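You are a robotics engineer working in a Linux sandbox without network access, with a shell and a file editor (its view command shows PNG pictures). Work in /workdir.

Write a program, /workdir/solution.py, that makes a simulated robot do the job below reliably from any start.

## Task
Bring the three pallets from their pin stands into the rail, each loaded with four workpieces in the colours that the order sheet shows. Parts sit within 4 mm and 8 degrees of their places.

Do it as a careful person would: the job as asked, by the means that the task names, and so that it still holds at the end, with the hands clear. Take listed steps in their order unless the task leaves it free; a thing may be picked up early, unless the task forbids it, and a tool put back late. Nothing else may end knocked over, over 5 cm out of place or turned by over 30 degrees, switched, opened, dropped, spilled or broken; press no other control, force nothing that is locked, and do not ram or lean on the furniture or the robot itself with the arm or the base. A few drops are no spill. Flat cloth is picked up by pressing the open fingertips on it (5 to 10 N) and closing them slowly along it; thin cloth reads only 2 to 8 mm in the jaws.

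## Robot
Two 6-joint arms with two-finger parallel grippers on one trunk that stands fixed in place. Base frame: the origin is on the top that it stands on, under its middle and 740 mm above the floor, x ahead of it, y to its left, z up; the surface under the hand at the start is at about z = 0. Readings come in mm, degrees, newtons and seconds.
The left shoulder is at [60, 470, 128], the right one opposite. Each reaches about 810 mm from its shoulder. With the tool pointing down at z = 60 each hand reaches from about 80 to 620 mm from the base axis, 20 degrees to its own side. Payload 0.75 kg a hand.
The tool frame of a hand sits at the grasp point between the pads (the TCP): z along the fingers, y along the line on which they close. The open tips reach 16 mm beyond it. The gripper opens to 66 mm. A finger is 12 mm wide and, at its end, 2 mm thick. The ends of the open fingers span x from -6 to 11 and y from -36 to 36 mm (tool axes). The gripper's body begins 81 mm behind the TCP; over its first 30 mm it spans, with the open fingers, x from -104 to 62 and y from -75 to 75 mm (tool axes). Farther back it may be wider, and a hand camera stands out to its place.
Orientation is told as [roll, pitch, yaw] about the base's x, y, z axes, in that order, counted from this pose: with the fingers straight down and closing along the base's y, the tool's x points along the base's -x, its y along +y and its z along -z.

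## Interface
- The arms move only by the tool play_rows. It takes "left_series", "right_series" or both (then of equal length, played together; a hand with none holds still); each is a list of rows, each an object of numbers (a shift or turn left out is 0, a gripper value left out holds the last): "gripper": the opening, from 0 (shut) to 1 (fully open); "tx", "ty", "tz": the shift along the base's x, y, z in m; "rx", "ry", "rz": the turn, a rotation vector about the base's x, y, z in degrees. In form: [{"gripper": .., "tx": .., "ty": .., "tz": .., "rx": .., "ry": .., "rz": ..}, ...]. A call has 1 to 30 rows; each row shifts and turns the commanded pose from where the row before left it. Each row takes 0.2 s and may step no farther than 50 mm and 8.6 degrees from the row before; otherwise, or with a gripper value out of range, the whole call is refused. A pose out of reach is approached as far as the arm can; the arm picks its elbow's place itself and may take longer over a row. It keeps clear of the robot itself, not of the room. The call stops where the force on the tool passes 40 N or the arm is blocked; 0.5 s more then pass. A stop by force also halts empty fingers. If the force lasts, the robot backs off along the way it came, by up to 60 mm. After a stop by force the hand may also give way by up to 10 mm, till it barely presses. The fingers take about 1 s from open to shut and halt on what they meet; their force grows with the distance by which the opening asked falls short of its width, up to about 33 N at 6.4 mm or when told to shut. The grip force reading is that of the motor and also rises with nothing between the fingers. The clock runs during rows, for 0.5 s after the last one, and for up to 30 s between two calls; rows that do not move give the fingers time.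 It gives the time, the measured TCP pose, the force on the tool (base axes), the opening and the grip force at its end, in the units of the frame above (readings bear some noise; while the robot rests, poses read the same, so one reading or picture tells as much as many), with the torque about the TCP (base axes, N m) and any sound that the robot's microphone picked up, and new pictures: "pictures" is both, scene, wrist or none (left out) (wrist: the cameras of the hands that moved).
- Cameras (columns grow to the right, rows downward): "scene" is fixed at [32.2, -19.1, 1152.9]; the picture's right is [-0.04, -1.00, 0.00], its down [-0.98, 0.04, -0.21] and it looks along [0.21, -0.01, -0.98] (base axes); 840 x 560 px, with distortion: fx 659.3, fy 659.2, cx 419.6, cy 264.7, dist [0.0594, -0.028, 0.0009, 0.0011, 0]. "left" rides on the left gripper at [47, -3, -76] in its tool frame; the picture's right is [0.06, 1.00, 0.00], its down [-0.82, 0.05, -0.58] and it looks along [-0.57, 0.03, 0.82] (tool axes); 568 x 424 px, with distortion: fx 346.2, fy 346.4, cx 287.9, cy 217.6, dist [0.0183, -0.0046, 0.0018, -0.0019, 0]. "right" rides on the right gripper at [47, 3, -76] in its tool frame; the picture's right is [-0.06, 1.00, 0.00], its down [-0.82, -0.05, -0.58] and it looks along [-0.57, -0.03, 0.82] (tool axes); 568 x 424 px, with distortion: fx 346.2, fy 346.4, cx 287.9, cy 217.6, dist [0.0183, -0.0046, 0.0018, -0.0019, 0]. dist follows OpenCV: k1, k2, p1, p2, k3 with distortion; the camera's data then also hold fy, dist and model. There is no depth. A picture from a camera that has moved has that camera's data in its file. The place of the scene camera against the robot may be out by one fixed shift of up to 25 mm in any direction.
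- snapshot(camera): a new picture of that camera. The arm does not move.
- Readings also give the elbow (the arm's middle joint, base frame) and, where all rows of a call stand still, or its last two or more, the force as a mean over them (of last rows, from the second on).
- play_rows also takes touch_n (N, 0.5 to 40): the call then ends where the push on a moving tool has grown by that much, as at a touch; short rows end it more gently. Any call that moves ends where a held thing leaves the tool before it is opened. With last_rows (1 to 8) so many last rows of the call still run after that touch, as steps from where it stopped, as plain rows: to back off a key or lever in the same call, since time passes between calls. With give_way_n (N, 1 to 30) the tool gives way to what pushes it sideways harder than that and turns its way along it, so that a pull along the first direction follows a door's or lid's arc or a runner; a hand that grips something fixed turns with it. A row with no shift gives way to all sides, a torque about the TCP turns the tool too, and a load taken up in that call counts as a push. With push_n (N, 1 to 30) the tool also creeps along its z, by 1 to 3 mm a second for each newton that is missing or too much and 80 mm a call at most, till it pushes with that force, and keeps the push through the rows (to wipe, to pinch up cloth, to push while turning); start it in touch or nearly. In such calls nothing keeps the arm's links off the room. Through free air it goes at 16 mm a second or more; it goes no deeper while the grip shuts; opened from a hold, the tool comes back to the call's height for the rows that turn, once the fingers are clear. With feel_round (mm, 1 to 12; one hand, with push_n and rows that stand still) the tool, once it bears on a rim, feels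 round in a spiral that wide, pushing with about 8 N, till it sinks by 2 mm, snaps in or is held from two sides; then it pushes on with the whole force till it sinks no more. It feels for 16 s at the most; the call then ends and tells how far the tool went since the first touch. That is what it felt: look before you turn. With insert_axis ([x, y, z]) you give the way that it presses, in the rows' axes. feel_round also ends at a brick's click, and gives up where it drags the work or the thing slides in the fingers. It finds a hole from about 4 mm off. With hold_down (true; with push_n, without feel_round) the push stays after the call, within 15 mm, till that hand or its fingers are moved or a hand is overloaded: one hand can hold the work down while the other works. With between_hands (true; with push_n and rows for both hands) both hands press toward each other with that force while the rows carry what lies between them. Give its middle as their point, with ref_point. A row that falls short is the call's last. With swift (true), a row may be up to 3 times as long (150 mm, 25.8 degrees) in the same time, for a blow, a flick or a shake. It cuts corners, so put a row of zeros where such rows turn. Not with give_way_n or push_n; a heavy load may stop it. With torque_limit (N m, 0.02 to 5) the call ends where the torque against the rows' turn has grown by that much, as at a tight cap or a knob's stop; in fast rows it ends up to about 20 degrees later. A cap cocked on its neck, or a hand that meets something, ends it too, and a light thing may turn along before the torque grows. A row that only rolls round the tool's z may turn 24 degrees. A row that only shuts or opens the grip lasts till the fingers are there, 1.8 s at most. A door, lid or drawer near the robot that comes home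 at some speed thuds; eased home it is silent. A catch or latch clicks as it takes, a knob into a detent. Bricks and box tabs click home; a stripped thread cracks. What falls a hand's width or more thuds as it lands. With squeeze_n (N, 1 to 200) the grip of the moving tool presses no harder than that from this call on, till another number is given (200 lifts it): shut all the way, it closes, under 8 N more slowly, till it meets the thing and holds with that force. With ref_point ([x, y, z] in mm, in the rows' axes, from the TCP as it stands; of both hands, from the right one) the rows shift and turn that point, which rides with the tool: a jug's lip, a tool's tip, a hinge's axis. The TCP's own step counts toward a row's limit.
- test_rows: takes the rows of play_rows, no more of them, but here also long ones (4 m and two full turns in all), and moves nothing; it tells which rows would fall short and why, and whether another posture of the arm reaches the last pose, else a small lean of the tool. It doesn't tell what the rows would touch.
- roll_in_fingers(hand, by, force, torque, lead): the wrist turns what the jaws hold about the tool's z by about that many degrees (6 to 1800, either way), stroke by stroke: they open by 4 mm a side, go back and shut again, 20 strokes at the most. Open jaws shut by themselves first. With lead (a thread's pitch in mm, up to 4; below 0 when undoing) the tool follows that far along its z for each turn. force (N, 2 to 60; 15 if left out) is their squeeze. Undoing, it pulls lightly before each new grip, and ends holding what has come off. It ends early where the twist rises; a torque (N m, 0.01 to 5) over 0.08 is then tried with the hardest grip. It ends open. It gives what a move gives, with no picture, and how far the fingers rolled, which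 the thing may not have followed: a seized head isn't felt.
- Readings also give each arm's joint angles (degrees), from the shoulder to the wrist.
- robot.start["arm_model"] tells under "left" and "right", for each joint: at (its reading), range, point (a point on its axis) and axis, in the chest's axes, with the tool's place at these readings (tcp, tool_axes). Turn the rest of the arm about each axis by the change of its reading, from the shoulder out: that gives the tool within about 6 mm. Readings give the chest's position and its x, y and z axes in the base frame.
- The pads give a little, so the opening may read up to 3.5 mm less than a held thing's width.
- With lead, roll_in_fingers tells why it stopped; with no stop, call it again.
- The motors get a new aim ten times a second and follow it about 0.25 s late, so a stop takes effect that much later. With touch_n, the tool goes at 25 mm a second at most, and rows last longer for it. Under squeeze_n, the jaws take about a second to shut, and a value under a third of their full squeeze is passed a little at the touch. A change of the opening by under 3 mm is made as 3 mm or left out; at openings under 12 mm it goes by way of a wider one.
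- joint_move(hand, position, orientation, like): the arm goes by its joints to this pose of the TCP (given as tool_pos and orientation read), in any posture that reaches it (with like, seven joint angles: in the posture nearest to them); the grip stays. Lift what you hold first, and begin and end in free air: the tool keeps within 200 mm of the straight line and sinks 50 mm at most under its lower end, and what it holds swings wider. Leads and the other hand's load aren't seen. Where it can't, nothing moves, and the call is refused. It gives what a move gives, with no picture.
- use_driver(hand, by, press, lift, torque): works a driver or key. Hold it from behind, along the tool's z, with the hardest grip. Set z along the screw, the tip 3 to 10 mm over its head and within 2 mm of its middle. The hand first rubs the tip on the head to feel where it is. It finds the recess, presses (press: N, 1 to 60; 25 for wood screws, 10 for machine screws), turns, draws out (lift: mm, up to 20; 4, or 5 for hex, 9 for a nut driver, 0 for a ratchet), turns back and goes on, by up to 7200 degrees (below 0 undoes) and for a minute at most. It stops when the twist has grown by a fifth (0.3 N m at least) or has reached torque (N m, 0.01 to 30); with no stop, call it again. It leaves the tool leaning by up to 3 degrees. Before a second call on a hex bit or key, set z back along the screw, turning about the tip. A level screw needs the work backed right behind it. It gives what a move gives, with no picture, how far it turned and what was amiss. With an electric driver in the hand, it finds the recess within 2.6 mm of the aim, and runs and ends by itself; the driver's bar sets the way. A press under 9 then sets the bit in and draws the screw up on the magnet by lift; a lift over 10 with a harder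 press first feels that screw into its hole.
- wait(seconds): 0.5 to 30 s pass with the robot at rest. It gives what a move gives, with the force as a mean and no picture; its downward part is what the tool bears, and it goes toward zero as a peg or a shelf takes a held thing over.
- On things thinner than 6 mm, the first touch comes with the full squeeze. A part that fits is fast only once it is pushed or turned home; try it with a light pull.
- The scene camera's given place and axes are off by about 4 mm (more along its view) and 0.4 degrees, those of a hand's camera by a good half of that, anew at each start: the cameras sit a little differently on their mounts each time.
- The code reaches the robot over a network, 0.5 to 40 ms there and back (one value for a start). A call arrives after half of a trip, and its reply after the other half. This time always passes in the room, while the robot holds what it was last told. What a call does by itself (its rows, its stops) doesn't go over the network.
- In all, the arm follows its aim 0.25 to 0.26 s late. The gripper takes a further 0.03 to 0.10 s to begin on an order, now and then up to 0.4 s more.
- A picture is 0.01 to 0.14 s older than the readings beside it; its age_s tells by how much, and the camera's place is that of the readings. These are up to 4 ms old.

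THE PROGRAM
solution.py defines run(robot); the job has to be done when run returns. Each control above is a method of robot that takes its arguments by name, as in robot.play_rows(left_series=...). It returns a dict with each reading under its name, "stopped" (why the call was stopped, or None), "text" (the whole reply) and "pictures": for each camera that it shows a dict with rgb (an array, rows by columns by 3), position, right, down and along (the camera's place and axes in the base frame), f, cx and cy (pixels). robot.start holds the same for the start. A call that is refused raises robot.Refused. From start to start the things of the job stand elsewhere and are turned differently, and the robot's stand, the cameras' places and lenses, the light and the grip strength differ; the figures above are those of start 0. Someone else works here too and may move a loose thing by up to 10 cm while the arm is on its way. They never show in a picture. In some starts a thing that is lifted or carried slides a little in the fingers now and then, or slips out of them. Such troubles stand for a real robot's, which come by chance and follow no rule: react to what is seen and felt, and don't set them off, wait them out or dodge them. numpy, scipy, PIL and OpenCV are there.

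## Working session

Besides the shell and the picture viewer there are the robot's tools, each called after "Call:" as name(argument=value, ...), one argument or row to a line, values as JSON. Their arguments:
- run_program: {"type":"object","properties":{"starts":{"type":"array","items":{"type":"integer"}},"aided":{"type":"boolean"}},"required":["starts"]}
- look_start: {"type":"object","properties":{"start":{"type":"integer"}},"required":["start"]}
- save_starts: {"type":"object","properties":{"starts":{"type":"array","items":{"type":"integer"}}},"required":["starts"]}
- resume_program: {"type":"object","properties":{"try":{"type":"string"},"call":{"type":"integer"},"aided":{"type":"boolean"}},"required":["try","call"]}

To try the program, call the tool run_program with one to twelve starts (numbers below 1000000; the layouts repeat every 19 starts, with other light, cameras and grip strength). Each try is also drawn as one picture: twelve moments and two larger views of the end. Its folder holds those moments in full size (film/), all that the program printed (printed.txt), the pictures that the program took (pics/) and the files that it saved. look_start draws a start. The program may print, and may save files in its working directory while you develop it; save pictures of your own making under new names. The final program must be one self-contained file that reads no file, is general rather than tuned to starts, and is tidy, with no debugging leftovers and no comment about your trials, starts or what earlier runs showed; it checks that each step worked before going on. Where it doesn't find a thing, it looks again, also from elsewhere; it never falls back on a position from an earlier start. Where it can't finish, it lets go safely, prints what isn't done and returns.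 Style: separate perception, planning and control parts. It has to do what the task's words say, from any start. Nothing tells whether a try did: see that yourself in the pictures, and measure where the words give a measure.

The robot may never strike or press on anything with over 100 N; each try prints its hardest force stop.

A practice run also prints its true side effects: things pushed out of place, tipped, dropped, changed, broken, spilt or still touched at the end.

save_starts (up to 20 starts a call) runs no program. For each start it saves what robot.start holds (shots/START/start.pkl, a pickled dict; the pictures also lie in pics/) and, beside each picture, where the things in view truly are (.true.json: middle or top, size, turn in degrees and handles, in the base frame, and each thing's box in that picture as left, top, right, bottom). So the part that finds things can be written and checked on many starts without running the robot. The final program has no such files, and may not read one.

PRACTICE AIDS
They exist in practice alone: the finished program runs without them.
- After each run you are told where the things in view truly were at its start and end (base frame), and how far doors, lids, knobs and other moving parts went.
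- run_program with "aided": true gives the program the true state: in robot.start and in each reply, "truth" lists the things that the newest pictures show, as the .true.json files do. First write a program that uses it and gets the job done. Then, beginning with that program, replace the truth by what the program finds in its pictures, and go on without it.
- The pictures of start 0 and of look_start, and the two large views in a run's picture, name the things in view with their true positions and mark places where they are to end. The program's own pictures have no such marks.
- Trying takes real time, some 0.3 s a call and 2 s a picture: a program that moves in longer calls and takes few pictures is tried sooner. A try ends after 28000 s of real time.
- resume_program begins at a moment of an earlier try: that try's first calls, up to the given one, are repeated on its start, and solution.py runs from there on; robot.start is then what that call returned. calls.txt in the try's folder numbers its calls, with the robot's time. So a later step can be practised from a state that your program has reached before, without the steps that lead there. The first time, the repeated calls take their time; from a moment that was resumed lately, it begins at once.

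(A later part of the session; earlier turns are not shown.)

```bash
cd /workdir; cat src/c_bench.py src/d_things.py
```

```text
# =============================================================================
# Perception: the fingers, the bench and the rail
# =============================================================================

def camera_mount(hand):
    """Where a hand's camera is meant to sit, in the tool frame."""
    side = 1 if hand == "right" else -1
    return Pose([47.0, 2.8 * side, -75.6], nearest_rotation(
        [[-0.0598 * side, 0.9982, 0], [-0.8166, -0.0489 * side, -0.5752], [-0.5741, -0.0345 * side, 0.818]]))


def finger_corners(side, gap):
    """Near and far corner of a fingertip and a point up each of its edges, in the tool frame."""
    y = side * gap / 2
    if side < 0:
        return np.array([[8.49, y, 16.91], [-1.63, y, 16.90], [-9.43, y, -30], [14.42, y - 17, -15]])
    return np.array([[8.85, y, 15.89], [-1.15, y, 16.01], [-8.91, y, -30], [14.55, y + 17, -15]])


def measure_mount(view, hand, gap):
    """The camera's true pose in the tool frame, from the open fingers in its picture."""
    parts = []
    for side in (-1, 1):
        near, far, inner, outer = finger_corners(side, gap)
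        parts += [line(near, far, 12, side)[1:-1], line(far, inner, 24, side)[2:-2],
                  line(near + Y * side * 1.5, outer, 20, -side)[2:-2]]
    fingers = joined(parts)
    view = view.at(camera_mount(hand))
    shifts = grid(*[span(7, 0.7)] * 3)
    scores = view.match(fingers, shifts, 0.7)
    fits = [view.fit(lambda pose, eye: fingers.at(pose), Pose(shifts[i]), [3, 3, 3, 0.1, 0.1, 0.1])
            for i in peaks(scores, shifts, 2, 5)]
    best = max(fits, key=lambda fit: fit.support, default=None)
    return best.pose.inverse() @ view.pose if best and best.support > 0.6 else None


def mask_fingers(view, mount, gap):
    """Take the fingers out of the part of the picture that is in sight."""
    mask = np.zeros_like(view.clear)
    for side in (-1, 1):
        near, far, inner, outer = finger_corners(side, gap)
        knuckle = near + 1.25 * (outer - near)
        corners = [near, far, far + 1.6 * (inner - far), far + 1.6 * (inner - far) + Y * side * 150,
                   knuckle + Y * side * 150, knuckle]
        cv2.fillPoly(mask, [view.at(mount).project(np.array(corners)).round().astype(np.int32)], 1)
    view.clear = view.clear * (1 - cv2.dilate(mask, np.ones((9, 9), np.uint8)))


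def slot_rays(view):
    """Pairs of rays onto the two edges of dark stripes that run about along y."""
    eye = view.pose.p
    reach = min(1.6 * eye[2], 750)
    xs, ys = eye[0] + span(reach, 0.5), eye[1] + span(reach, reach / 64)
    plan, seen = (a.T for a in view.plan(xs, ys, 0))
    plan = plan * seen
    middle = ndimage.uniform_filter1d(plan, 7, axis=1)
    darkest = ndimage.minimum_filter1d(plan, 13, axis=1)
    beside = np.minimum(np.roll(darkest, 17, 1), np.roll(darkest, -17, 1))
    dips = seen & (middle < 0.6 * beside) & (beside > 35) & (middle == ndimage.minimum_filter1d(middle, 29, axis=1))
    pairs = []
    for row, column in zip(*np.nonzero(dips[:, 20:-20])):
        column += 20
        ends = []
        for side in (-1, 1):
            profile = plan[row, column::side][:16]
            level = (middle[row, column] + profile[14]) / 2
            k = np.argmax(profile > level)
            if k > 0:
                ends.append(xs[column] + side * 0.5 * (k - (profile[k] - level) / (profile[k] - profile[k - 1])))
        if len(ends) == 2 and 3 < ends[1] - ends[0] < 10:
            pairs.append([[x, ys[row], 0] for x in ends])
    return unit(np.reshape(pairs, (-1, 2, 3)) - eye)


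def fit_slots(view, phase, doubt):
    """The step that brings the camera into line with the bench's slots.

    The slots lie at x = phase + k * SLOT_PITCH; doubt is the covariance of the
    camera's pose.  Gives the step and the information gained, or None.
    """
    rays, eye = slot_rays(view), view.pose.p
    if len(rays) < 40:
        return None
    sigma, stiffness = np.sqrt(np.diag(doubt)), np.linalg.inv(doubt)
    some = rays.mean(1)[np.linspace(0, len(rays) - 1, 150).astype(int)]
    turns = grid(*[span(min(3 * s, 9), min(160 / eye[2], 1)) for s in sigma[3:]])
    turned = np.array([turn(v) for v in turns]) @ some.T
    starts = []
    for dz in span(min(3 * sigma[2], 36), 3):
        beat = np.exp(2j * np.pi / SLOT_PITCH * (eye[0] - phase - (eye[2] + dz) * turned[:, 0] / turned[:, 2])).mean(1)
        steps = np.c_[-np.angle(beat) * SLOT_PITCH / (2 * np.pi), np.tile([0, dz], (len(beat), 1)), turns]
        scores = np.abs(beat) - 0.01 * np.sum((steps / (sigma + 1)) ** 2, -1)
        starts.append((scores.max(), steps[scores.argmax()]))

    def misses(step):
        r = rays @ turn(step[3:]).T
        x = eye[0] + step[0] - (eye[2] + step[2]) * np.mean(r[..., 0] / r[..., 2], 1)
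        return wrap(x - phase, SLOT_PITCH) * r[:, 0, 2] ** 2 * view.K[0, 0] / eye[2]

    step, root = max(starts, key=lambda start: start[0])[1], np.linalg.cholesky(stiffness)
    for width in (3, 1, 0.4):
        step = least_squares(lambda s: np.r_[misses(s), 0.3 * s @ root], step, loss="cauchy", f_scale=width).x
    good = np.abs(misses(step)) < 0.8
    if good.sum() < 40 or good.mean() < 0.55:
        return None
    slopes = np.stack([(misses(step + 1e-3 * e) - misses(step))[good] * 1e3 for e in np.eye(6)], -1)
    return step, slopes.T @ slopes / 0.6 ** 2


def divider_scores(view, xs, ys, dividers):
    """For a grid of middles, 1 mm apart in y: how dark the dividers at these offsets stand out."""
    pad = int(np.max(np.abs(dividers))) + 20
    step = xs[1] - xs[0]
    extra = round(56 / step)
    plan, seen = view.plan(xs[0] + step * np.arange(-extra, len(xs) + extra),
                           ys[0] + np.arange(-pad, len(ys) + pad), RAIL_FLOOR)
    level = ndimage.uniform_filter1d(np.log(plan + 10), 9, axis=1)
    seen = ndimage.minimum_filter1d(seen, 37, axis=1)
    dip = np.clip(np.minimum(np.roll(level, 14, 1), np.roll(level, -14, 1)) - level, -0.3, 1.0)
    bars = ndimage.uniform_filter1d(dip * seen, 2 * extra + 1, axis=0)[extra:-extra]
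    return np.mean([bars[:, pad + round(d):pad + round(d) + len(ys)] for d in dividers], axis=0)


def find_rail(view):
    """The rail's middle on the bench, roughly, or None."""
    xs, ys = 300 + span(250, 2), span(300, 1)
    scores = divider_scores(view, xs, ys, BAY_PITCH * np.array([-1.5, -0.5, 0.5, 1.5]))
    i, j = np.unravel_index(scores.argmax(), scores.shape)
    return np.array([xs[i], ys[j], RAIL_FLOOR]) if scores[i, j] > 0.2 else None


def bay_outline(pose, eye):
    """Top edges of the rail's two walls along one bay, without the tabs at their middles."""
    top = WALL_TOP - RAIL_FLOOR
    return joined([line([side * x, end * 24, top], [side * x, end * 62, top], 12)
                   for side in (-1, 1) for x in (WALL_INNER, WALL_OUTER) for end in (-1, 1)]).at(pose)


def find_bay(view, near, reach):
    """The middle of an empty bay, looked for within reach of where it is expected, or None."""
    xs, ys = near[0] + span(reach, 1), near[1] + span(reach, 1)
    scores = divider_scores(view, xs, ys, (-BAY_PITCH / 2, BAY_PITCH / 2))
    i, j = np.unravel_index(scores.argmax(), scores.shape)
    if scores[i, j] < 0.15:
        return None
    crest = np.maximum(scores[i] - 0.6 * scores[i, j], 0) * (np.abs(ys - ys[j]) < 10)
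    rough = Pose([xs[i], crest @ ys / crest.sum(), RAIL_FLOOR])
    shifts = grid(span(14, 0.5), [0], [0])
    best = shifts[view.match(bay_outline(rough, None), shifts, 0.5).argmax()]
    fit = view.fit(bay_outline, rough.shifted(best), [3, 0.01, 0.2, 0.01, 0.01, 0.01], (2, 2))
    return fit.pose.p if fit.support > 0.4 else None


# =============================================================================
# Perception: workpieces, pallets and the order sheet
# =============================================================================

@dataclass(eq=False)
class Thing:
    kind: str           # "pallet", or a workpiece's colour
    pose: Pose


def piece_outline(pose, eye):
    eye, half = pose.inverse() @ eye, PIECE_HEIGHT / 2
    parts = [flanks(eye, PIECE_RADIUS, 2 - half, half - 2, 6)]
    for end in (1, -1):
        shoulder = circle(Z * end * (half - 0.9), PIECE_RADIUS - 0.1, 60, play=0.3)
        near = shoulder.facing(eye)
        if end * eye[2] > half + 5:
            bevel = circle(Z * end * (half - 0.4), PIECE_RADIUS - 0.6, 60, play=0.9)
            parts += [shoulder[~near], bevel[near]]
        else:
            parts.append(shoulder[near][::2])
    return joined(parts).at(pose)


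def sunk_piece_outline(pose, eye):
    """What a pocket leaves in sight of a piece."""
    outline = piece_outline(pose, eye)
    return outline[(outline.points - pose.p) @ pose.axis > POCKET_RIM - POCKET_FLOOR - PIECE_HEIGHT / 2 + 1]


def pallet_outline(pose, eye, pieces=()):
    """The edges of a pallet that its handle and the given pieces leave in sight."""
    local = pose.inverse() @ eye
    parts = []
    for corner in CORNERS:
        middle = np.r_[np.multiply(corner, POCKET_OFFSET), 0]
        hole = circle(middle + Z * POCKET_FLOOR, HOLE_RADIUS, 20)
        through = hole.points + (local - hole.points) * (POCKET_RIM - POCKET_FLOOR) / (local[2] - POCKET_FLOOR)
        bend = circle(middle + Z * POCKET_RIM, PALLET_HALF - POCKET_OFFSET - 0.2, 40)
        parts += [circle(middle + Z * POCKET_RIM, POCKET_RADIUS, 40),
                  hole[norm((through - middle)[:, :2]) < POCKET_RADIUS - 2],
                  bend[np.all((bend.points - middle)[:, :2] * corner > 1, -1)]]
    for outward in (X, Y, -X, -Y):
        along = np.cross(Z, outward) * POCKET_OFFSET
        edge = outward * PALLET_HALF + Z * POCKET_RIM
        parts += [line(edge - along, edge + along, 12),
                  circle(outward * SCREW_OFFSET + Z * (POCKET_RIM + 0.2), 1.3, 12, 1)]
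    plate = joined(parts).at(pose)
    plate = plate[~behind(plate.points, eye, pose @ Pose(Z * 38), HANDLE_RADIUS + 1, 38)]
    handle = joined([circle(Z * (HANDLE_TOP - 0.2), HANDLE_RADIUS - 0.3, 28),
                     flanks(local, HANDLE_RADIUS, HANDLE_TOP - 18, HANDLE_TOP - 2, 5)]).at(pose)
    outline = joined([plate, handle])
    for piece in pieces:
        outline = outline[~behind(outline.points, eye, piece, PIECE_RADIUS + 1.2, PIECE_HEIGHT + 2)]
    return outline


def top_colour(view, pose):
    """Median colour of the end of a piece that faces the camera, and how unevenly it is tinted."""
    end = np.sign((view.pose.p - pose.p) @ pose.axis) * PIECE_HEIGHT / 2
    points = pose @ np.concatenate([circle(Z * end, r, 16).points for r in (5, 10, 14)])
    colours = view.colours(points)
    tints = colours / (colours.sum(-1, keepdims=True) + 30)
    return np.median(colours, 0), np.mean(norm(tints - np.median(tints, 0)))


def is_red(rgb):
    return rgb[..., 0] > 1.5 * np.maximum(rgb[..., 1], rgb[..., 2]) + 10


def is_blue(rgb):
    return (rgb[..., 2] > 1.5 * rgb[..., 0] + 12) & (rgb[..., 2] > 1.15 * rgb[..., 1])


def standing_pieces(view, middle, reach, count):
    """Fits of upright pieces within reach (along x and y) of a point, the best first."""
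    step = 1.5
    shifts = grid(span(reach[0], step), span(reach[1], step), [0])
    top = np.r_[middle[:2], TRAY_FLOOR + PIECE_HEIGHT - 1]
    scores = view.match(circle(top, PIECE_RADIUS - 0.5, 28), shifts, step)
    starts = [Pose(top + shifts[i] - Z * PIECE_HEIGHT / 2) for i in peaks(scores, shifts, 8, count) if scores[i] > 0.2]
    fits = [view.fit(piece_outline, start, [5, 5, 3, 1, 1, 0.01], (3, 2, 2)) for start in starts]
    return distinct([fit for fit in fits if fit.seen > 0.6], 30)


def tumbled_piece(view, near, reach):
    """Fit of a piece within reach of a point, however it lies and whatever it rests on."""
    step = 2.0
    shifts = grid(span(reach, step), span(reach, step), [0, 7, 14, 21, 28])
    tries = []
    for tilt, count in ((0, 1), (18, 6), (36, 12), (54, 16), (72, 20), (90, 12)):
        for heading in np.arange(count) * (180 if tilt == 90 else 360) / count:
            R = turn(Z * heading) @ turn(Y * tilt)
            pose = Pose([*near[:2], resting_height(R[:, 2])], R)
            scores = view.match(piece_outline(pose, view.pose.p)[::3], shifts, step)
            tries.append((scores.max(), pose.shifted(shifts[scores.argmax()])))
    fits = [view.fit(piece_outline, pose, [6, 6, 6, 10, 10, 10], (6, 4, 3, 2, 2))
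            for _, pose in sorted(tries, key=lambda one: -one[0])[:10]]
    return max(fits, key=lambda fit: fit.support * min(fit.seen + 0.3, 1))


def resting_height(axis):
    """How far a piece's middle is above its lowest point."""
    return PIECE_HEIGHT / 2 * abs(axis[2]) + PIECE_RADIUS * norm(axis[:2])


def locate_piece(view, expected, sunk):
    """Pose of the piece that is about where it is expected, or None."""
    shape = sunk_piece_outline if sunk else piece_outline
    shifts = grid(span(14, 1), span(14, 1), [0])
    start = expected.shifted(shifts[view.match(shape(expected, view.pose.p)[::2], shifts, 1).argmax()])
    fit = view.fit(shape, start, [4, 4, 2, 0.3, 0.3, 0.3])
    if fit.support < 0.58 or fit.seen < 0.6:
        fit = max(fit, tumbled_piece(view, expected.p, 24), key=lambda fit: fit.support)
    return fit.pose if fit.support > 0.58 and fit.seen > 0.5 else None


def distinct(found, spacing):
    """The best supported of things that would stand in one another."""
    kept = []
    for one in sorted(found, key=lambda one: -one.support):
        if all(apart(one.pose.p, other.pose.p) > spacing for other in kept):
            kept.append(one)
    return kept


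def handle_blueness(view, pose):
    points = pose @ circle(Z * HANDLE_TOP, HANDLE_RADIUS / 2, 12).points
    return np.mean(is_blue(view.colours(points)))


def level_pallets(view, middle, reach, count):
    """Fits of level pallets, on a stand or on the bench, within reach of a point."""
    fits = []
    shifts = grid(span(reach[0], 2), span(reach[1], 2), [0])
    for height in (STAND_HEIGHT, 2.0):
        feet = np.r_[middle[:2], height] + shifts
        feet = feet[is_blue(view.colours(feet + Z * HANDLE_TOP))]
        handle = view.match(circle(feet.mean(0) + Z * HANDLE_TOP, HANDLE_RADIUS, 16), feet - feet.mean(0), 1.5) \
            if len(feet) else np.zeros(1)
        for i in peaks(handle, feet, 8, 2 * count):
            fits.append(settle_pallet(view, Pose(feet[i]), 4, np.arange(-45, 45, 5), [4, 4, 3, 1, 1, 5]))
    return distinct([fit for fit in fits if fit.seen > 0.3 and handle_blueness(view, fit.pose) > 0.7], 60)[:count]


def settle_pallet(view, guess, reach, yaws, slack, pieces=()):
    """Fit of a pallet that lies within reach of a guess and is turned from it by about one of the yaws."""
    def shape(pose, eye):
        return pallet_outline(pose, eye, pieces)

    step = 1.0 if view.scale(guess.p) > 1.2 else 2.0
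    shifts = grid(span(reach, step), span(reach, step), [0]) @ guess.R.T
    tries = []
    for yaw in yaws:
        pose = guess @ upright([0, 0, 0], yaw)
        outline = shape(pose, view.pose.p)
        outline = outline[view.sees(outline.points) & (outline.sense == 0)][::2]
        if len(outline) > 15:
            scores = view.match(outline, shifts, step)
            tries.append((scores.max(), pose.shifted(shifts[scores.argmax()])))
    if not tries:
        return Fit(guess, 0.0, 0.0, np.full(6, 99.0))
    return view.fit(shape, max(tries, key=lambda one: one[0])[1], slack, (4, 3, 2, 1.5, 1.5))


def locate_pallet(view, expected, pieces):
    """Pose of the pallet that is about where it is expected, or None."""
    fit = settle_pallet(view, expected, 12, span(8, 4), [4, 4, 3, 2, 2, 5], pieces)
    return squared(fit.pose) if fit.support > 0.5 and fit.seen > 0.4 else None


def held_thing(view, shape, expected):
    """Fit of what the fingers hold, all in the tool frame; it may have slid or swung about the pads."""
    shifts = grid(span(12, 1), [0], 5 + span(12, 1))
    tries = []
    for swing in span(60, 4):
        pose = Pose(PAD, turn(Y * swing)) @ expected.shifted(-PAD)
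        outline = shape(pose, view.pose.p)
        scores = view.match(outline[outline.sense == 0][::3], shifts, 0.7) - 0.004 * norm(shifts) - 0.002 * abs(swing)
        tries.append((scores.max(), pose.shifted(shifts[scores.argmax()])))
    starts = [expected] + [pose for _, pose in sorted(tries, key=lambda one: -one[0])[:4]]
    fits = [view.fit(shape, start, [3, 1, 3, 1, 3, 3], (5, 3, 2, 1.5, 1.5)) for start in starts]
    return max(fits, key=lambda fit: fit.support - 0.004 * angle(fit.pose.axis, expected.axis))


SHEET_SLOPE, SHEET_WIDTH, SHEET_LENGTH = 59.5, 420.0, 297.0
DIAGRAM_MIDDLE, DIAGRAM_PITCH, DISC_OFFSET, DISC_RADIUS = 145.0, 132.0, 30.6, 24.0


def disc_middle(bay, corner):
    """Where the sheet shows a pocket, from the middle of its lower edge: x up the sheet, y to the left."""
    return np.array([DIAGRAM_MIDDLE + corner[0] * DISC_OFFSET, (1 - bay) * DIAGRAM_PITCH + corner[1] * DISC_OFFSET, 0])


def sheet_outline(pose, eye):
    discs = [circle(disc_middle(bay, corner), DISC_RADIUS, 12) for bay in BAYS for corner in CORNERS]
    return joined(discs + [circle(disc_middle(bay, (0, 0)), 8.3, 8) for bay in BAYS]).at(pose)


def find_sheet(view):
    """Pose of the order sheet, or None; its three blue dots lead to it."""
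    dots = np.array([disc_middle(bay, (0, 0)) for bay in BAYS])
    shifts = grid(span(200, 3), span(300, 3), [0])
    tries = []
    for yaw in span(24, 2):
        pose = Pose([500, 0, 4], turn(Z * yaw) @ turn(-Y * SHEET_SLOPE))
        likely = shifts[is_blue(view.colours(pose @ dots + shifts[:, None])).sum(1) >= 2]
        if len(likely):
            scores = view.match(sheet_outline(pose, None), likely, 3)
            tries.append((scores.max(), pose.shifted(likely[scores.argmax()])))
    fits = [view.fit(sheet_outline, pose, [10, 10, 4, 1, 3, 4]) for _, pose in sorted(tries, key=lambda t: -t[0])[:4]]
    best = max(fits, key=lambda fit: fit.support * fit.seen, default=None)
    return best.pose if best and best.support > 0.55 and best.seen > 0.3 else None


def read_order(view, sheet):
    """The colours of those discs on the sheet that can be told, by (bay, corner)."""
    order = {}
    for bay in BAYS:
        bare = sheet @ (disc_middle(bay, (0, 0)) + grid([-52, -12, 12, 52], [0], [0]))
        white = np.median(view.colours(bare).mean(-1))
        for corner in CORNERS:
            points = sheet @ (disc_middle(bay, corner) + grid([-16, -12, 12, 16], span(8, 4), [0]))
            colours = view.colours(points[view.sees(points)])
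            rim = sheet @ circle(disc_middle(bay, corner), DISC_RADIUS + 3.5, 24).points
            if len(colours) < 8 or np.mean(view.colours(rim).mean(-1) > 0.7 * white) < 0.5:
                continue
            shade = colours.mean(-1) / white
            votes = {"red": is_red(colours), "black": ~is_red(colours) & (shade < 0.5),
                     "silver": ~is_red(colours) & (shade > 0.62)}
            order.update({(bay, corner): name for name, vote in votes.items() if vote.mean() > 0.8})
    return order


def hidden_by_sheet(view, sheet, point):
    eye, point = sheet.inverse() @ np.array([view.pose.p, point])
    crossing = eye + (point - eye) * eye[2] / (eye[2] - point[2])
    return point[2] < 0 and 0 < crossing[0] < SHEET_LENGTH and abs(crossing[1]) < SHEET_WIDTH / 2
```

```bash
cd /workdir; cat src/e_survey.py src/g_model.py src/h_arm.py
```

```text
# =============================================================================
# Perception: the whole bench, from the scene camera
# =============================================================================

BENCH_MIDDLE, BENCH_REACH = np.array([340.0, 0.0, 0.0]), (330, 640)


def align_scene(view):
    """The scene camera's pose over the bench and the x of one of its slots, or None."""
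    found = fit_slots(view, 0, np.diag([100, 1, 15, 0.5, 0.5, 0.5]) ** 2)
    return found and (view.pose.moved(found[0] * [0, 1, 1, 1, 1, 1]), -found[0][0])


def shade_of(view, pose):
    """Colour of a piece's end, and its brightness against the bench round it."""
    colour = top_colour(view, pose)[0]
    plan, seen = view.plan(pose.p[0] + span(180, 6), pose.p[1] + span(180, 6), 0)
    return colour, colour.mean() / np.percentile(plan[seen], 70)


def colour_of(view, pose):
    colour, shade = shade_of(view, pose)
    return "red" if is_red(colour) else "black" if shade < 0.45 else "silver"


def pocket_content(view, pallet, corner):
    """Colour of what stands in a pocket, or None; an empty one is a little darker than the plate."""
    colour = top_colour(view, seat(pallet, corner))[0]
    shade = colour.mean() / np.median(view.colours(pallet @ (circle(Z * POCKET_RIM, 40, 4).points)).mean(-1))
    return "red" if is_red(colour) else "black" if shade < 0.42 else "silver" if shade > 0.88 else None


def find_pallets(view, sheet):
    return [Thing("pallet", squared(fit.pose)) for fit in level_pallets(view, BENCH_MIDDLE, BENCH_REACH, 8)
            if fit.support > 0.5 and not hidden_by_sheet(view, sheet, fit.pose @ (Z * HANDLE_TOP))]


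def find_pieces(view, sheet, pallets):
    """The upright pieces, in the pallets' pockets and anywhere else."""
    pieces = [Thing(colour, seat(pallet.pose, corner)) for pallet in pallets for corner in CORNERS
              if pallet.pose.p[2] < STAND_HEIGHT / 2 and (colour := pocket_content(view, pallet.pose, corner))]
    return pieces + [Thing(colour_of(view, fit.pose), fit.pose)
                     for fit in standing_pieces(view, BENCH_MIDDLE, BENCH_REACH, 70)
                     if fit.support > 0.6 and not hidden_by_sheet(view, sheet, fit.pose.p + Z * PIECE_HEIGHT / 2)
                     and all(apart(fit.pose.p, pallet.pose.p) > PALLET_HALF + 15 for pallet in pallets)]


def bare_bench(view):
    """Points on the bench, and how far each is from anything that does not look like bench."""
    step = 5
    xs, ys = BENCH_MIDDLE[0] + span(BENCH_REACH[0], step), span(BENCH_REACH[1], step)
    points = grid(xs, ys, [0]).reshape(len(xs), len(ys), 3)
    colours = ndimage.grey_closing(view.colours(points), (5, 1, 1))
    usual = np.percentile(colours.reshape(-1, 3), 65, axis=0)
    ratio = (colours + 5) / (usual + 5)
    bare = view.sees(points) & (ratio.min(-1) > 0.55) & (ratio.max(-1) < 1.3 * ratio.min(-1))
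    return points.reshape(-1, 3), step * ndimage.distance_transform_edt(np.pad(bare, 1))[1:-1, 1:-1].ravel()


# =============================================================================
# Control: the arm's kinematics, its errors and its friction
# =============================================================================

JOINTS = [0, 1, 3, 4, 5, 6]     # the readings that stand for real joints


class Chain:
    """The arm as its motors report it."""

    def __init__(self, start, hand):
        model = start["arm_model"][hand]
        chest = np.round(start["chest position"])
        self.home = np.array(model["at"], float)[JOINTS]
        self.limits = np.array(model["range"], float)[JOINTS]
        self.points = np.array(model["point"], float)[JOINTS] + chest
        self.axes = unit(np.array(model["axis"], float)[JOINTS])
        self.tool = Pose(model["tcp"] + chest, nearest_rotation(model["tool_axes"]))

    def forward(self, q):
        """The tool's pose, and each joint's axis with a point on it."""
        link, axes, points = Pose([0, 0, 0]), [], []
        for axis, point, change in zip(self.axes, self.points, q - self.home):
            axes.append(link.R @ axis)
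            points.append(link @ point)
            R = turn(axis * change)
            link = link @ Pose(point - R @ point, R)
        return link @ self.tool, np.array(axes), np.array(points)

    def pose(self, q):
        return self.forward(q)[0]

    def allows(self, q, margin):
        return np.all((q > self.limits[:, 0] + margin) & (q < self.limits[:, 1] - margin))

    def inverse(self, pose, q):
        """Joint angles near q that give this pose, or None."""
        for _ in range(40):
            here, axes, points = self.forward(q)
            change = np.linalg.lstsq(jacobian(axes, points, here.p), here.step_to(pose), rcond=None)[0]
            largest = np.abs(change).max()
            q = q + change * min(1, 15 / max(largest, 1e-9))
            if largest < 1e-2:
                return q
        return None


def jacobian(axes, points, point):
    return np.r_[np.radians(np.cross(axes, point - points)).T, axes.T]


class Calibration:
    """What lies between the readings and the tool's true pose in the world.

    A Kalman filter over six joint offsets, the sag of three joints under the
    hand's weight, the base's shift and a small turn of the camera.
    """

    SAGGING = [1, 2, 4]
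    SCATTER = np.diag([0.4, 0.4, 0.4, 0.12, 0.12, 0.12]) ** 2

    def __init__(self, chain, mount):
        self.chain, self.mount = chain, mount
        self.state = np.zeros(15)
        self.doubt = np.diag([2.0] * 6 + [0.5] * 3 + [15, 15, 1.5] + [0.2] * 3) ** 2

    def _loads(self, q):
        tool, axes, points = self.chain.forward(q)
        return np.sum(np.cross(Z, tool @ [0, 0, -130] - points) * axes, -1)[self.SAGGING] / 300

    def _offsets(self, q):
        offsets = self.state[:6].copy()
        offsets[self.SAGGING] += self.state[6:9] * self._loads(q)
        return offsets

    def tool(self, q):
        return self.chain.pose(q + self._offsets(q)).shifted(self.state[9:12])

    def camera(self, q):
        return self.tool(q) @ Pose(self.mount.p, turn(self.state[12:]) @ self.mount.R)

    def joints(self, pose, near):
        """The readings at which the tool truly has this pose, or None."""
        offsets = self._offsets(near)
        true = self.chain.inverse(pose.shifted(-self.state[9:12]), near + offsets)
        return None if true is None else true - self._offsets(true - offsets)

    def _slopes(self, q):
        tool, axes, points = self.chain.forward(q + self._offsets(q))
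        moves = jacobian(axes, points, tool @ self.mount.p)
        return np.c_[moves, moves[:, self.SAGGING] * self._loads(q), np.eye(6, 3), np.r_[np.zeros((3, 3)), tool.R]]

    def camera_doubt(self, q):
        slopes = self._slopes(q)
        return slopes @ self.doubt @ slopes.T + self.SCATTER

    def learn(self, q, step, information):
        """Take in that the camera was found this step away from where it was expected."""
        spread = self.doubt @ self._slopes(q).T
        weight = information @ np.linalg.inv(np.eye(6) + self.camera_doubt(q) @ information)
        if step @ weight @ step > 35:
            return False
        self.state = self.state + spread @ weight @ step
        self.doubt = self.doubt - spread @ weight @ spread.T
        return True


class Friction:
    """How far each joint trails its command: a bias, plus a dead band against the way it turns."""

    def __init__(self):
        self.state = np.c_[np.zeros(6), [0.28, 0.6, 0.42, 0.2, 0.12, 0.25]]
        self.doubt = np.tile(np.diag([0.7, 0.07]) ** 2, (6, 1, 1))

    def lead(self, way):
        return self.state[:, 0] + way * self.state[:, 1]

    def forget(self, degrees):
        self.doubt += np.diag([degrees, degrees / 10]) ** 2

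    def learn(self, way, lag):
        row = np.c_[np.ones(6), way]
        spread = np.einsum("jab,jb->ja", self.doubt, row)
        expected = np.sum(spread * row, -1) + 0.1 ** 2 + ((1 - np.abs(way)) * self.state[:, 1]) ** 2
        gain = spread / expected[:, None]
        self.state += gain * (lag - self.lead(way))[:, None]
        self.state[:, 1] = np.clip(self.state[:, 1], 0.05, 1.0)
        self.doubt -= gain[:, :, None] * spread[:, None, :]


def read_pose(reply, hand):
    roll, pitch, yaw = reply[hand + "_orientation"]
    return Pose(reply[hand + "_tool_pos"], turn(Z * yaw) @ turn(Y * pitch) @ turn(X * roll) @ downward(Z).R)


def read_joints(chain, reply, hand):
    """Joint angles from the tool's pose, which is read more finely than they are."""
    coarse = np.array(reply[hand + "_joint angles"], float)[JOINTS]
    fine = chain.inverse(read_pose(reply, hand), coarse)
    return fine if fine is not None and np.abs(fine - coarse).max() < 0.5 else coarse


# =============================================================================
# Control: moving, gripping and looking with one arm
# =============================================================================

FULL_OPENING = 66.0
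SWIFT, STEADY, GENTLE = 36.0, 14.0, 4.0     # strides, in mm a row
STILL = {"tx": 0.0}


class Arm:
    """One arm, commanded and read in the world frame."""

    DEAD_ZONE = 0.04        # a joint is not turned round for less

    def __init__(self, robot, hand):
        self.robot, self.hand = robot, hand
        self.chain = Chain(robot.start, hand)
        self.calibration = Calibration(self.chain, camera_mount(hand))
        self.friction = Friction()
        self.slot_phase = None      # set once the arm has found its place among the slots
        self._read(robot.start)
        self.command, self.way, self.adrift = self.q, np.zeros(6), True

    @property
    def pose(self):
        return self.calibration.tool(self.q)

    @property
    def shoulder(self):
        return self.chain.points[1] + self.calibration.state[9:12]

    def reaches(self, pose, bend=27):
        """Whether the tool gets there with the elbow still bent and no joint near its end."""
        q = self.calibration.joints(pose, self.chain.home)
        return q is not None and q[2] > bend and self.chain.allows(q, 6)

    def within_reach(self, pose):
        """The pose, drawn toward the shoulder as far as is needed to reach it."""
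        inward = unit((self.shoulder - pose.p) * [1, 1, 0])
        for distance in range(0, 120, 4):
            if self.reaches(pose.shifted(inward * distance)):
                return pose.shifted(inward * distance)
        raise Trouble(f"the {self.hand} hand cannot reach that place")

    def move(self, *goals, stride=SWIFT, opening=None, free=True):
        """Go in straight lines through the goals; gives the shift that is left to the last.

        Each joint is led by its friction.  What is left after a move that
        ends free of any touch corrects that lead.
        """
        poses = [pose for start, goal in zip((self.pose, *goals), goals) for pose in straight(start, goal, stride)]
        first, q, way, commands = self.q, self.q, self.way, []
        for pose in poses:
            aim = self.calibration.joints(pose, q)
            if aim is None or not self.chain.allows(aim, 2):
                raise Trouble(f"the {self.hand} hand cannot follow that way")
            turning = ((aim - q) * way > 0) | (np.abs(aim - q) > self.DEAD_ZONE)
            q, way = np.where(turning, aim, q), np.where(turning, np.sign(aim - q), way)
            commands.append(q + self.friction.lead(way))
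        rows = self._rows([self.command, *commands]) + [STILL]
        if opening is not None:
            rows[0]["gripper"] = opening / FULL_OPENING
        self.command, self.way = commands[-1], way
        self._play(rows)
        left = goals[-1].p - self.pose.p
        self.friction.forget(0.03 + 0.012 * np.abs(self.q - first).max())
        if self.adrift:
            self.command, self.adrift = self.q + self.friction.lead(way), False
        elif free and norm(left) > 30:
            self._halt(f"the {self.hand} hand is held up")
        elif free:
            self.friction.learn(way, self.command - self.q)
        return left

    def settle(self, goal, tolerance, tries=3):
        """Creep to a pose until the tool is within a tolerance of it sideways."""
        for _ in range(tries):
            left = goal.p - self.pose.p
            if norm(left[:2]) < tolerance and abs(left[2]) < 2:
                return
            self.move(goal, stride=GENTLE)

    def set_opening(self, opening):
        self._play([{"gripper": opening / FULL_OPENING}, STILL, STILL])
        self.friction.forget(0.15)

    def picture(self):
        """What the hand's camera shows, at the pose where it is reckoned to be."""
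        reply = self._play([STILL], pictures="wrist")
        return View(reply["pictures"][self.hand]).at(self.calibration.camera(self.q))

    def look(self):
        """A picture without the fingers; the slots in it refine the calibration."""
        view = self.picture()
        mask_fingers(view, self.calibration.mount, self.gap)
        if self.slot_phase is not None:
            found = fit_slots(view, self.slot_phase, self.calibration.camera_doubt(self.q))
            if found:
                self.calibration.learn(self.q, *found)
        return view.at(self.calibration.camera(self.q))

    def _rows(self, commands):
        poses, rows = [self.chain.pose(q) for q in commands], []
        for start, end in zip(poses, poses[1:]):
            step = start.step_to(end)
            count = int(max(norm(step[:3]) / 49, norm(step[3:]) / 8.4)) + 1
            values = (np.r_[step[:3] / 1000, step[3:]] / count).tolist()
            rows += [dict(zip(("tx", "ty", "tz", "rx", "ry", "rz"), values)) for _ in range(count)]
        return rows

    def _play(self, rows, **options):
        for i in range(0, len(rows), 30):
            reply = self.robot.play_rows(**{self.hand + "_series": rows[i:i + 30]}, **options)
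            self._read(reply)
            if reply["stopped"] or "out of reach" in reply["text"]:
                self._halt(reply["stopped"] or f"the {self.hand} hand fell short")
        return reply

    def _halt(self, reason):
        """The robot now aims for about where the tool is, and no longer for what it was told."""
        self.command, self.way, self.adrift = self.q + self.friction.lead(0), np.zeros(6), True
        raise Trouble(reason)

    def _read(self, reply):
        self.q = read_joints(self.chain, reply, self.hand)
        self.gap = reply[self.hand + "_finger_gap"]
```

```bash
cd /workdir; cat src/m_plan.py
```

```text
# =============================================================================
# Planning: room for the gripper
# =============================================================================

CARRY_HEIGHT = 74.0                 # passes over the handles in the rail
ROOM, WAY_ROOM = 6.0, 14.0          # wanted round the gripper at rest, and on its way


@dataclass(frozen=True)
class Handling:
    """How a kind of thing is taken and put down; heights are along its own axis."""
    shape: object
    bottom: float
    held_at: float
    approach: float         # how far above its grasp the fingers are still clear of it
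    width: float            # the gap that the jaws read round it
    opening: float          # for coming to it
    release: float          # the opening for letting it go
    mouth: float            # how far above its place it first meets the guides
    viewpoint: tuple        # where it is looked at from, in the frame of its grasp


PIECE = Handling(piece_outline, -PIECE_HEIGHT / 2, 8, 21, 38.8, 54, 46, 11.3, (0, 0, -50))
PALLET = Handling(pallet_outline, 0, 42, 28, 15.1, 34, 26, 23, (45, 0, -65))


def handling(thing):
    return PALLET if thing.kind == "pallet" else PIECE


class Solid:
    """A box about a pose, with its upright edges rounded."""

    def __init__(self, pose, half, rounding=0.0):
        self.local, self.half, self.rounding = pose.inverse(), np.array(half, float), rounding

    def distance(self, points):
        def outside(excess):
            return norm(np.maximum(excess, 0)) + np.minimum(excess.max(-1), 0)

        excess = np.abs(self.local @ points) - self.half
        return outside(np.c_[outside(excess[:, :2] + self.rounding) - self.rounding, excess[:, 2]])


def column(foot, radius, height):
    return Solid(foot @ Pose(Z * height / 2), [radius, radius, height / 2], radius)


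def solids_of(thing):
    if thing.kind != "pallet":
        return [column(thing.pose @ Pose(Z * PIECE.bottom), PIECE_RADIUS, PIECE_HEIGHT)]
    return [Solid(thing.pose @ Pose(Z * POCKET_RIM / 2), [PALLET_HALF, PALLET_HALF, POCKET_RIM / 2], 25),
            column(thing.pose, HANDLE_RADIUS, HANDLE_TOP)]


def fixture_solids(rail, sheet, arms):
    """The bench, the camera's mast, the sheet, the arms' bases, the stands and the rail."""
    solids = [Solid(Pose(-50 * Z), [2000, 2000, 50]), column(Pose(0 * Z), 24, 1000), column(Pose(0 * Z), 55, 30),
              Solid(sheet @ Pose([SHEET_LENGTH / 2, 0, -80]), [SHEET_LENGTH / 2, SHEET_WIDTH / 2, 80])]
    solids += [column(Pose(arm.shoulder).raised(0), 80, 195) for arm in arms]
    for bay in BAYS:
        middle = bay_pose(rail, bay).raised(0)
        solids.append(column(Pose([rail[0] + STAND_SETBACK, rail[1] + (1 - bay) * STAND_PITCH, 0]),
                             PIN_OFFSET + PIN_RADIUS, PIN_TOP))
        for side in (-1, 1):
            solids += [Solid(middle.shifted(X * side * 56.5), [1.5, 68, WALL_TOP]),
                       Solid(middle.shifted(X * side * 58), [2.5, 18, 26]),
                       Solid(middle.shifted(Y * side * BAY_PITCH / 2), [WALL_INNER, 5, 14])]
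    return solids


def gripper_points(opening):
    """Points on the fingers, the camera and the gripper's body, in the tool frame."""
    sections = [(16.5, (-2, 3.5, 9), 3), (8, (-3, 10), 7), (0, (-5, 12), 10), (-15, (-7, 15), 18),
                (-35, (-10, 18), 26), (-60, (-14, 22), 36)]     # z, the xs across, thickness
    fingers = [[x, side * (opening / 2 + y), z] for z, xs, thickness in sections
               for x in xs for y in (0, thickness) for side in (-1, 1)]
    return np.concatenate([fingers, grid([32, 62], [-22, 0, 22], [-62]),
                           grid(np.linspace(-104, 62, 7), np.linspace(-75, 75, 7), [-81, -130])])


def load_points(thing, grip):
    """Points on the underside of a held thing, in the tool frame."""
    radius = 63 if thing.kind == "pallet" else PIECE_RADIUS
    return grip @ np.concatenate([circle(Z * handling(thing).bottom, r, 20).points for r in (radius / 2, radius)])


def clearance(points, poses, solids):
    cloud = np.concatenate([pose @ points for pose in poses])
    return min(solid.distance(cloud).min() for solid in solids)


def lifted(pose, points, height=CARRY_HEIGHT):
    """The pose, raised as far as is needed for all the points to be at or above a height."""
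    return pose.shifted(Z * max(0.0, height - (pose @ points)[:, 2].min()))


def route(arm, goal, points, solids):
    """Poses for going up, across and down to a goal, by the lowest way that has room."""
    ways = []
    for height in CARRY_HEIGHT + np.array([0, 10, 25, 55, 90]):
        up, over = lifted(arm.pose, points, height), lifted(goal, points, height)
        near, far = sorted((up, over), key=lambda pose: pose.p[0])
        bend = up.moved(up.step_to(over) / 2)
        bend.p[:2] = near.p[0], far.p[1]
        for detour, way in enumerate(([up, over], [up, bend, over])):
            poses = [pose for start, end in zip(way, way[1:]) for pose in straight(start, end, 25)]
            if all(arm.reaches(pose, 22) for pose in way):
                room = min(clearance(points, poses, solids), WAY_ROOM)
                ways.append((room - 0.01 * height - detour, room, way))
                if room == WAY_ROOM:
                    return way + [goal]
    if not ways or max(ways, key=lambda way: way[0])[1] < 0:
        raise Trouble(f"there is no clear way for the {arm.hand} hand")
    return max(ways, key=lambda way: way[0])[2] + [goal]


def best_pose(arm, options, points, solids, rise):
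    """Of (penalty, pose) options, the one that weighs room best against its penalty.

    The arm has to reach it, and to be able to rise from it by so much.
    """
    best, merit = None, -np.inf
    for penalty, pose in sorted(options, key=lambda option: option[0]):
        if ROOM - penalty <= merit:
            break
        room = min(clearance(points, [pose], solids), ROOM)
        if room > 0 and room - penalty > merit and arm.reaches(pose) and arm.reaches(pose.shifted(Z * rise)):
            best, merit = pose, room - penalty
    if best is None:
        raise Trouble(f"there is no room for the {arm.hand} hand")
    return best


def plan_grasp(arm, thing, yaw, solids):
    """Tool pose for taking a thing: about this yaw, and square to the thing, as far as there is room."""
    rule, options = handling(thing), []
    axis = thing.pose.axis if thing.pose.tilt > 5 else Z
    for roll in yaw + np.arange(-180, 180, 15):
        for lean in span(40, 8):
            R = turn_onto(Z, axis) @ downward(Z, roll).R @ turn(Y * lean)
            pose = Pose(thing.pose @ (Z * rule.held_at) - R @ PAD, R)
            if abs(pose.yaw) < 85 and pose.tilt > 135:
                options.append((0.04 * abs(roll - yaw) + 0.2 * abs(lean) + 0.1 * (180 - pose.tilt), pose))
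    rise = max(rule.approach + 12, CARRY_HEIGHT + 10 - thing.pose.p[2] - rule.bottom)
    return best_pose(arm, options, gripper_points(rule.opening), solids, rise)


def plan_release(arm, thing, grip, target, yaw, solids):
    """Tool pose that stands a held thing at a target, at about this yaw."""
    rule = handling(thing)
    if thing.kind == "pallet":
        poses = [target @ upright([0, 0, 0], quarter) @ grip.inverse() for quarter in (0, 90, 180, 270)]
    else:
        turns = [downward(Z, yaw + extra).R for extra in span(90, 15)]
        turns = [turn_onto(R @ grip.axis, Z) @ R for R in turns]
        poses = [Pose(target.p - R @ grip.p, R) for R in turns]
    options = [(0.1 * abs(pose.yaw - yaw), pose) for pose in poses if abs(pose.yaw) < 100]
    return best_pose(arm, options, gripper_points(rule.release), solids, CARRY_HEIGHT - target.p[2] - rule.bottom)


# =============================================================================
# Planning: what goes where, and by which hand
# =============================================================================

class Place(NamedTuple):
    bay: int
    corner: tuple = None    # a pocket; None stands for the bay itself

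    def __str__(self):
        bay = f"the {('left', 'middle', 'right')[self.bay]} bay"
        if self.corner is None:
            return bay
        return f"the {'back' if self.corner[0] > 0 else 'front'} {'left' if self.corner[1] > 0 else 'right'} pocket of {bay}"

    @property
    def yaw(self):
        """The tool's yaw at which the fingers have most room here."""
        return 45.0 * self.corner[0] * self.corner[1] if self.corner else 0.0


class Bench:
    """What is known to be where, and what is still to do."""

    REACH, EASY_REACH, HANDOVER = 590.0, 480.0, 5000.0

    def __init__(self, rail, sheet, arms):
        self.rail, self.sheet, self.arms = rail, sheet, arms
        self.wanted = {Place(bay): "pallet" for bay in BAYS}
        self.things, self.bare = [], None
        self.done = {}              # place: the thing that was seen, from close by, to sit in it
        self.setbacks = Counter()   # by place

    def refresh(self, view):
        """Take stock from a picture of the scene camera."""
        self.sheet = find_sheet(view) or self.sheet
        done = {place: thing for place, thing in self.done.items()
                if place.corner is None and handle_blueness(view, thing.pose) > 0.5}
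        pallets = list(done.values())
        pallets += [pallet for pallet in find_pallets(view, self.sheet)
                    if all(apart(pallet.pose.p, known.pose.p) > PALLET_HALF for known in pallets)]
        pieces = find_pieces(view, self.sheet, pallets)
        for place in self.done:
            if place.corner and Place(place.bay) in done:
                done.update({place: piece for piece in pieces if piece.kind == self.wanted[place]
                             and apart(piece.pose.p, self.pose_of(place).p) < 6})
        self.done, self.things, self.bare = done, pallets + pieces, bare_bench(view)

    def pose_of(self, place):
        if place.corner is None:
            return bay_pose(self.rail, place.bay)
        return seat(self.done[Place(place.bay)].pose, place.corner)

    def loose(self):
        return [thing for thing in self.things if thing not in self.done.values()]

    def open_places(self):
        return [place for place in self.wanted if place not in self.done]

    def pieces_on(self, pallet):
        return [thing for thing in self.things
                if thing.kind != "pallet" and apart(thing.pose.p, pallet.pose.p) < PALLET_HALF]

    def solids(self, but=()):
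        return fixture_solids(self.rail, self.sheet, self.arms) + [
            solid for thing in self.things if thing not in but for solid in solids_of(thing)]

    def blockers(self, thing, place):
        """Loose things that would be under this one at a place."""
        def size(one):
            return PALLET_HALF + 4 if one.kind == "pallet" else PIECE_RADIUS + 2

        return [other for other in self.loose() if other is not thing
                and apart(other.pose.p, self.pose_of(place).p) < size(thing) + size(other)]

    def strain(self, arm, point):
        distance = apart(point, arm.shoulder)
        return self.HANDOVER * (distance > self.REACH) + 3 * max(0, distance - self.EASY_REACH)

    def effort(self, arm, thing, place):
        start, end = thing.pose.p, self.pose_of(place).p
        return apart(start, end) + 2 * self.strain(arm, start) + self.strain(arm, end)

    def next_move(self, busy):
        """(arm, thing, place) for the next step, or None; a place of None means out of the way."""
        places = [place for place in self.open_places() if place.corner is None] or self.open_places()
        things = self.loose()
        costs = np.array([[min(self.effort(arm, thing, place) for arm in self.arms) if thing.kind == self.wanted[place]
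                           else 1e6 for place in places] for thing in things]).reshape(len(things), len(places))
        moves = [(min(self.arms, key=lambda arm: self.effort(arm, things[i], places[j])), things[i], places[j])
                 for i, j in zip(*linear_sum_assignment(costs)) if costs[i, j] < 1e6]

        def rank(move):
            arm, thing, place = move
            in_rail = np.all(np.abs(thing.pose.p - self.rail)[:2] < [WALL_OUTER, 1.5 * BAY_PITCH])
            return (self.setbacks[place] // 2, bool(self.blockers(thing, place)), not in_rail,
                    arm is not busy, -abs(place.bay - 1), place)

        if not moves:
            return None
        arm, thing, place = min(moves, key=rank)
        for blocker in self.blockers(thing, place):
            return min(self.arms, key=lambda arm: apart(blocker.pose.p, arm.shoulder)), blocker, None
        return arm, thing, place if self.effort(arm, thing, place) < self.HANDOVER else None

    def free_spot(self, thing):
        """A pose on the bare bench for a thing: near it, and in reach of both hands if that can be."""
        points, room = self.bare
        need = 75 if thing.kind == "pallet" else 42
        points = points[(room > need - 12) & (points[:, 0] > 110) & (points[:, 0] < 520)]
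        for solid in self.solids([thing])[1:]:
            points = points[solid.distance(points + Z * 10) > need]
        distances = np.array([apart(points, arm.shoulder) for arm in self.arms])
        costs = (apart(points, thing.pose.p) + 1000 * np.sum(distances > self.REACH - 40, 0)
                 + 1e4 * (distances.min(0) < 200))
        if not len(points):
            raise Trouble("there is no free spot on the bench")
        return Pose(points[costs.argmin()] - Z * handling(thing).bottom)
```

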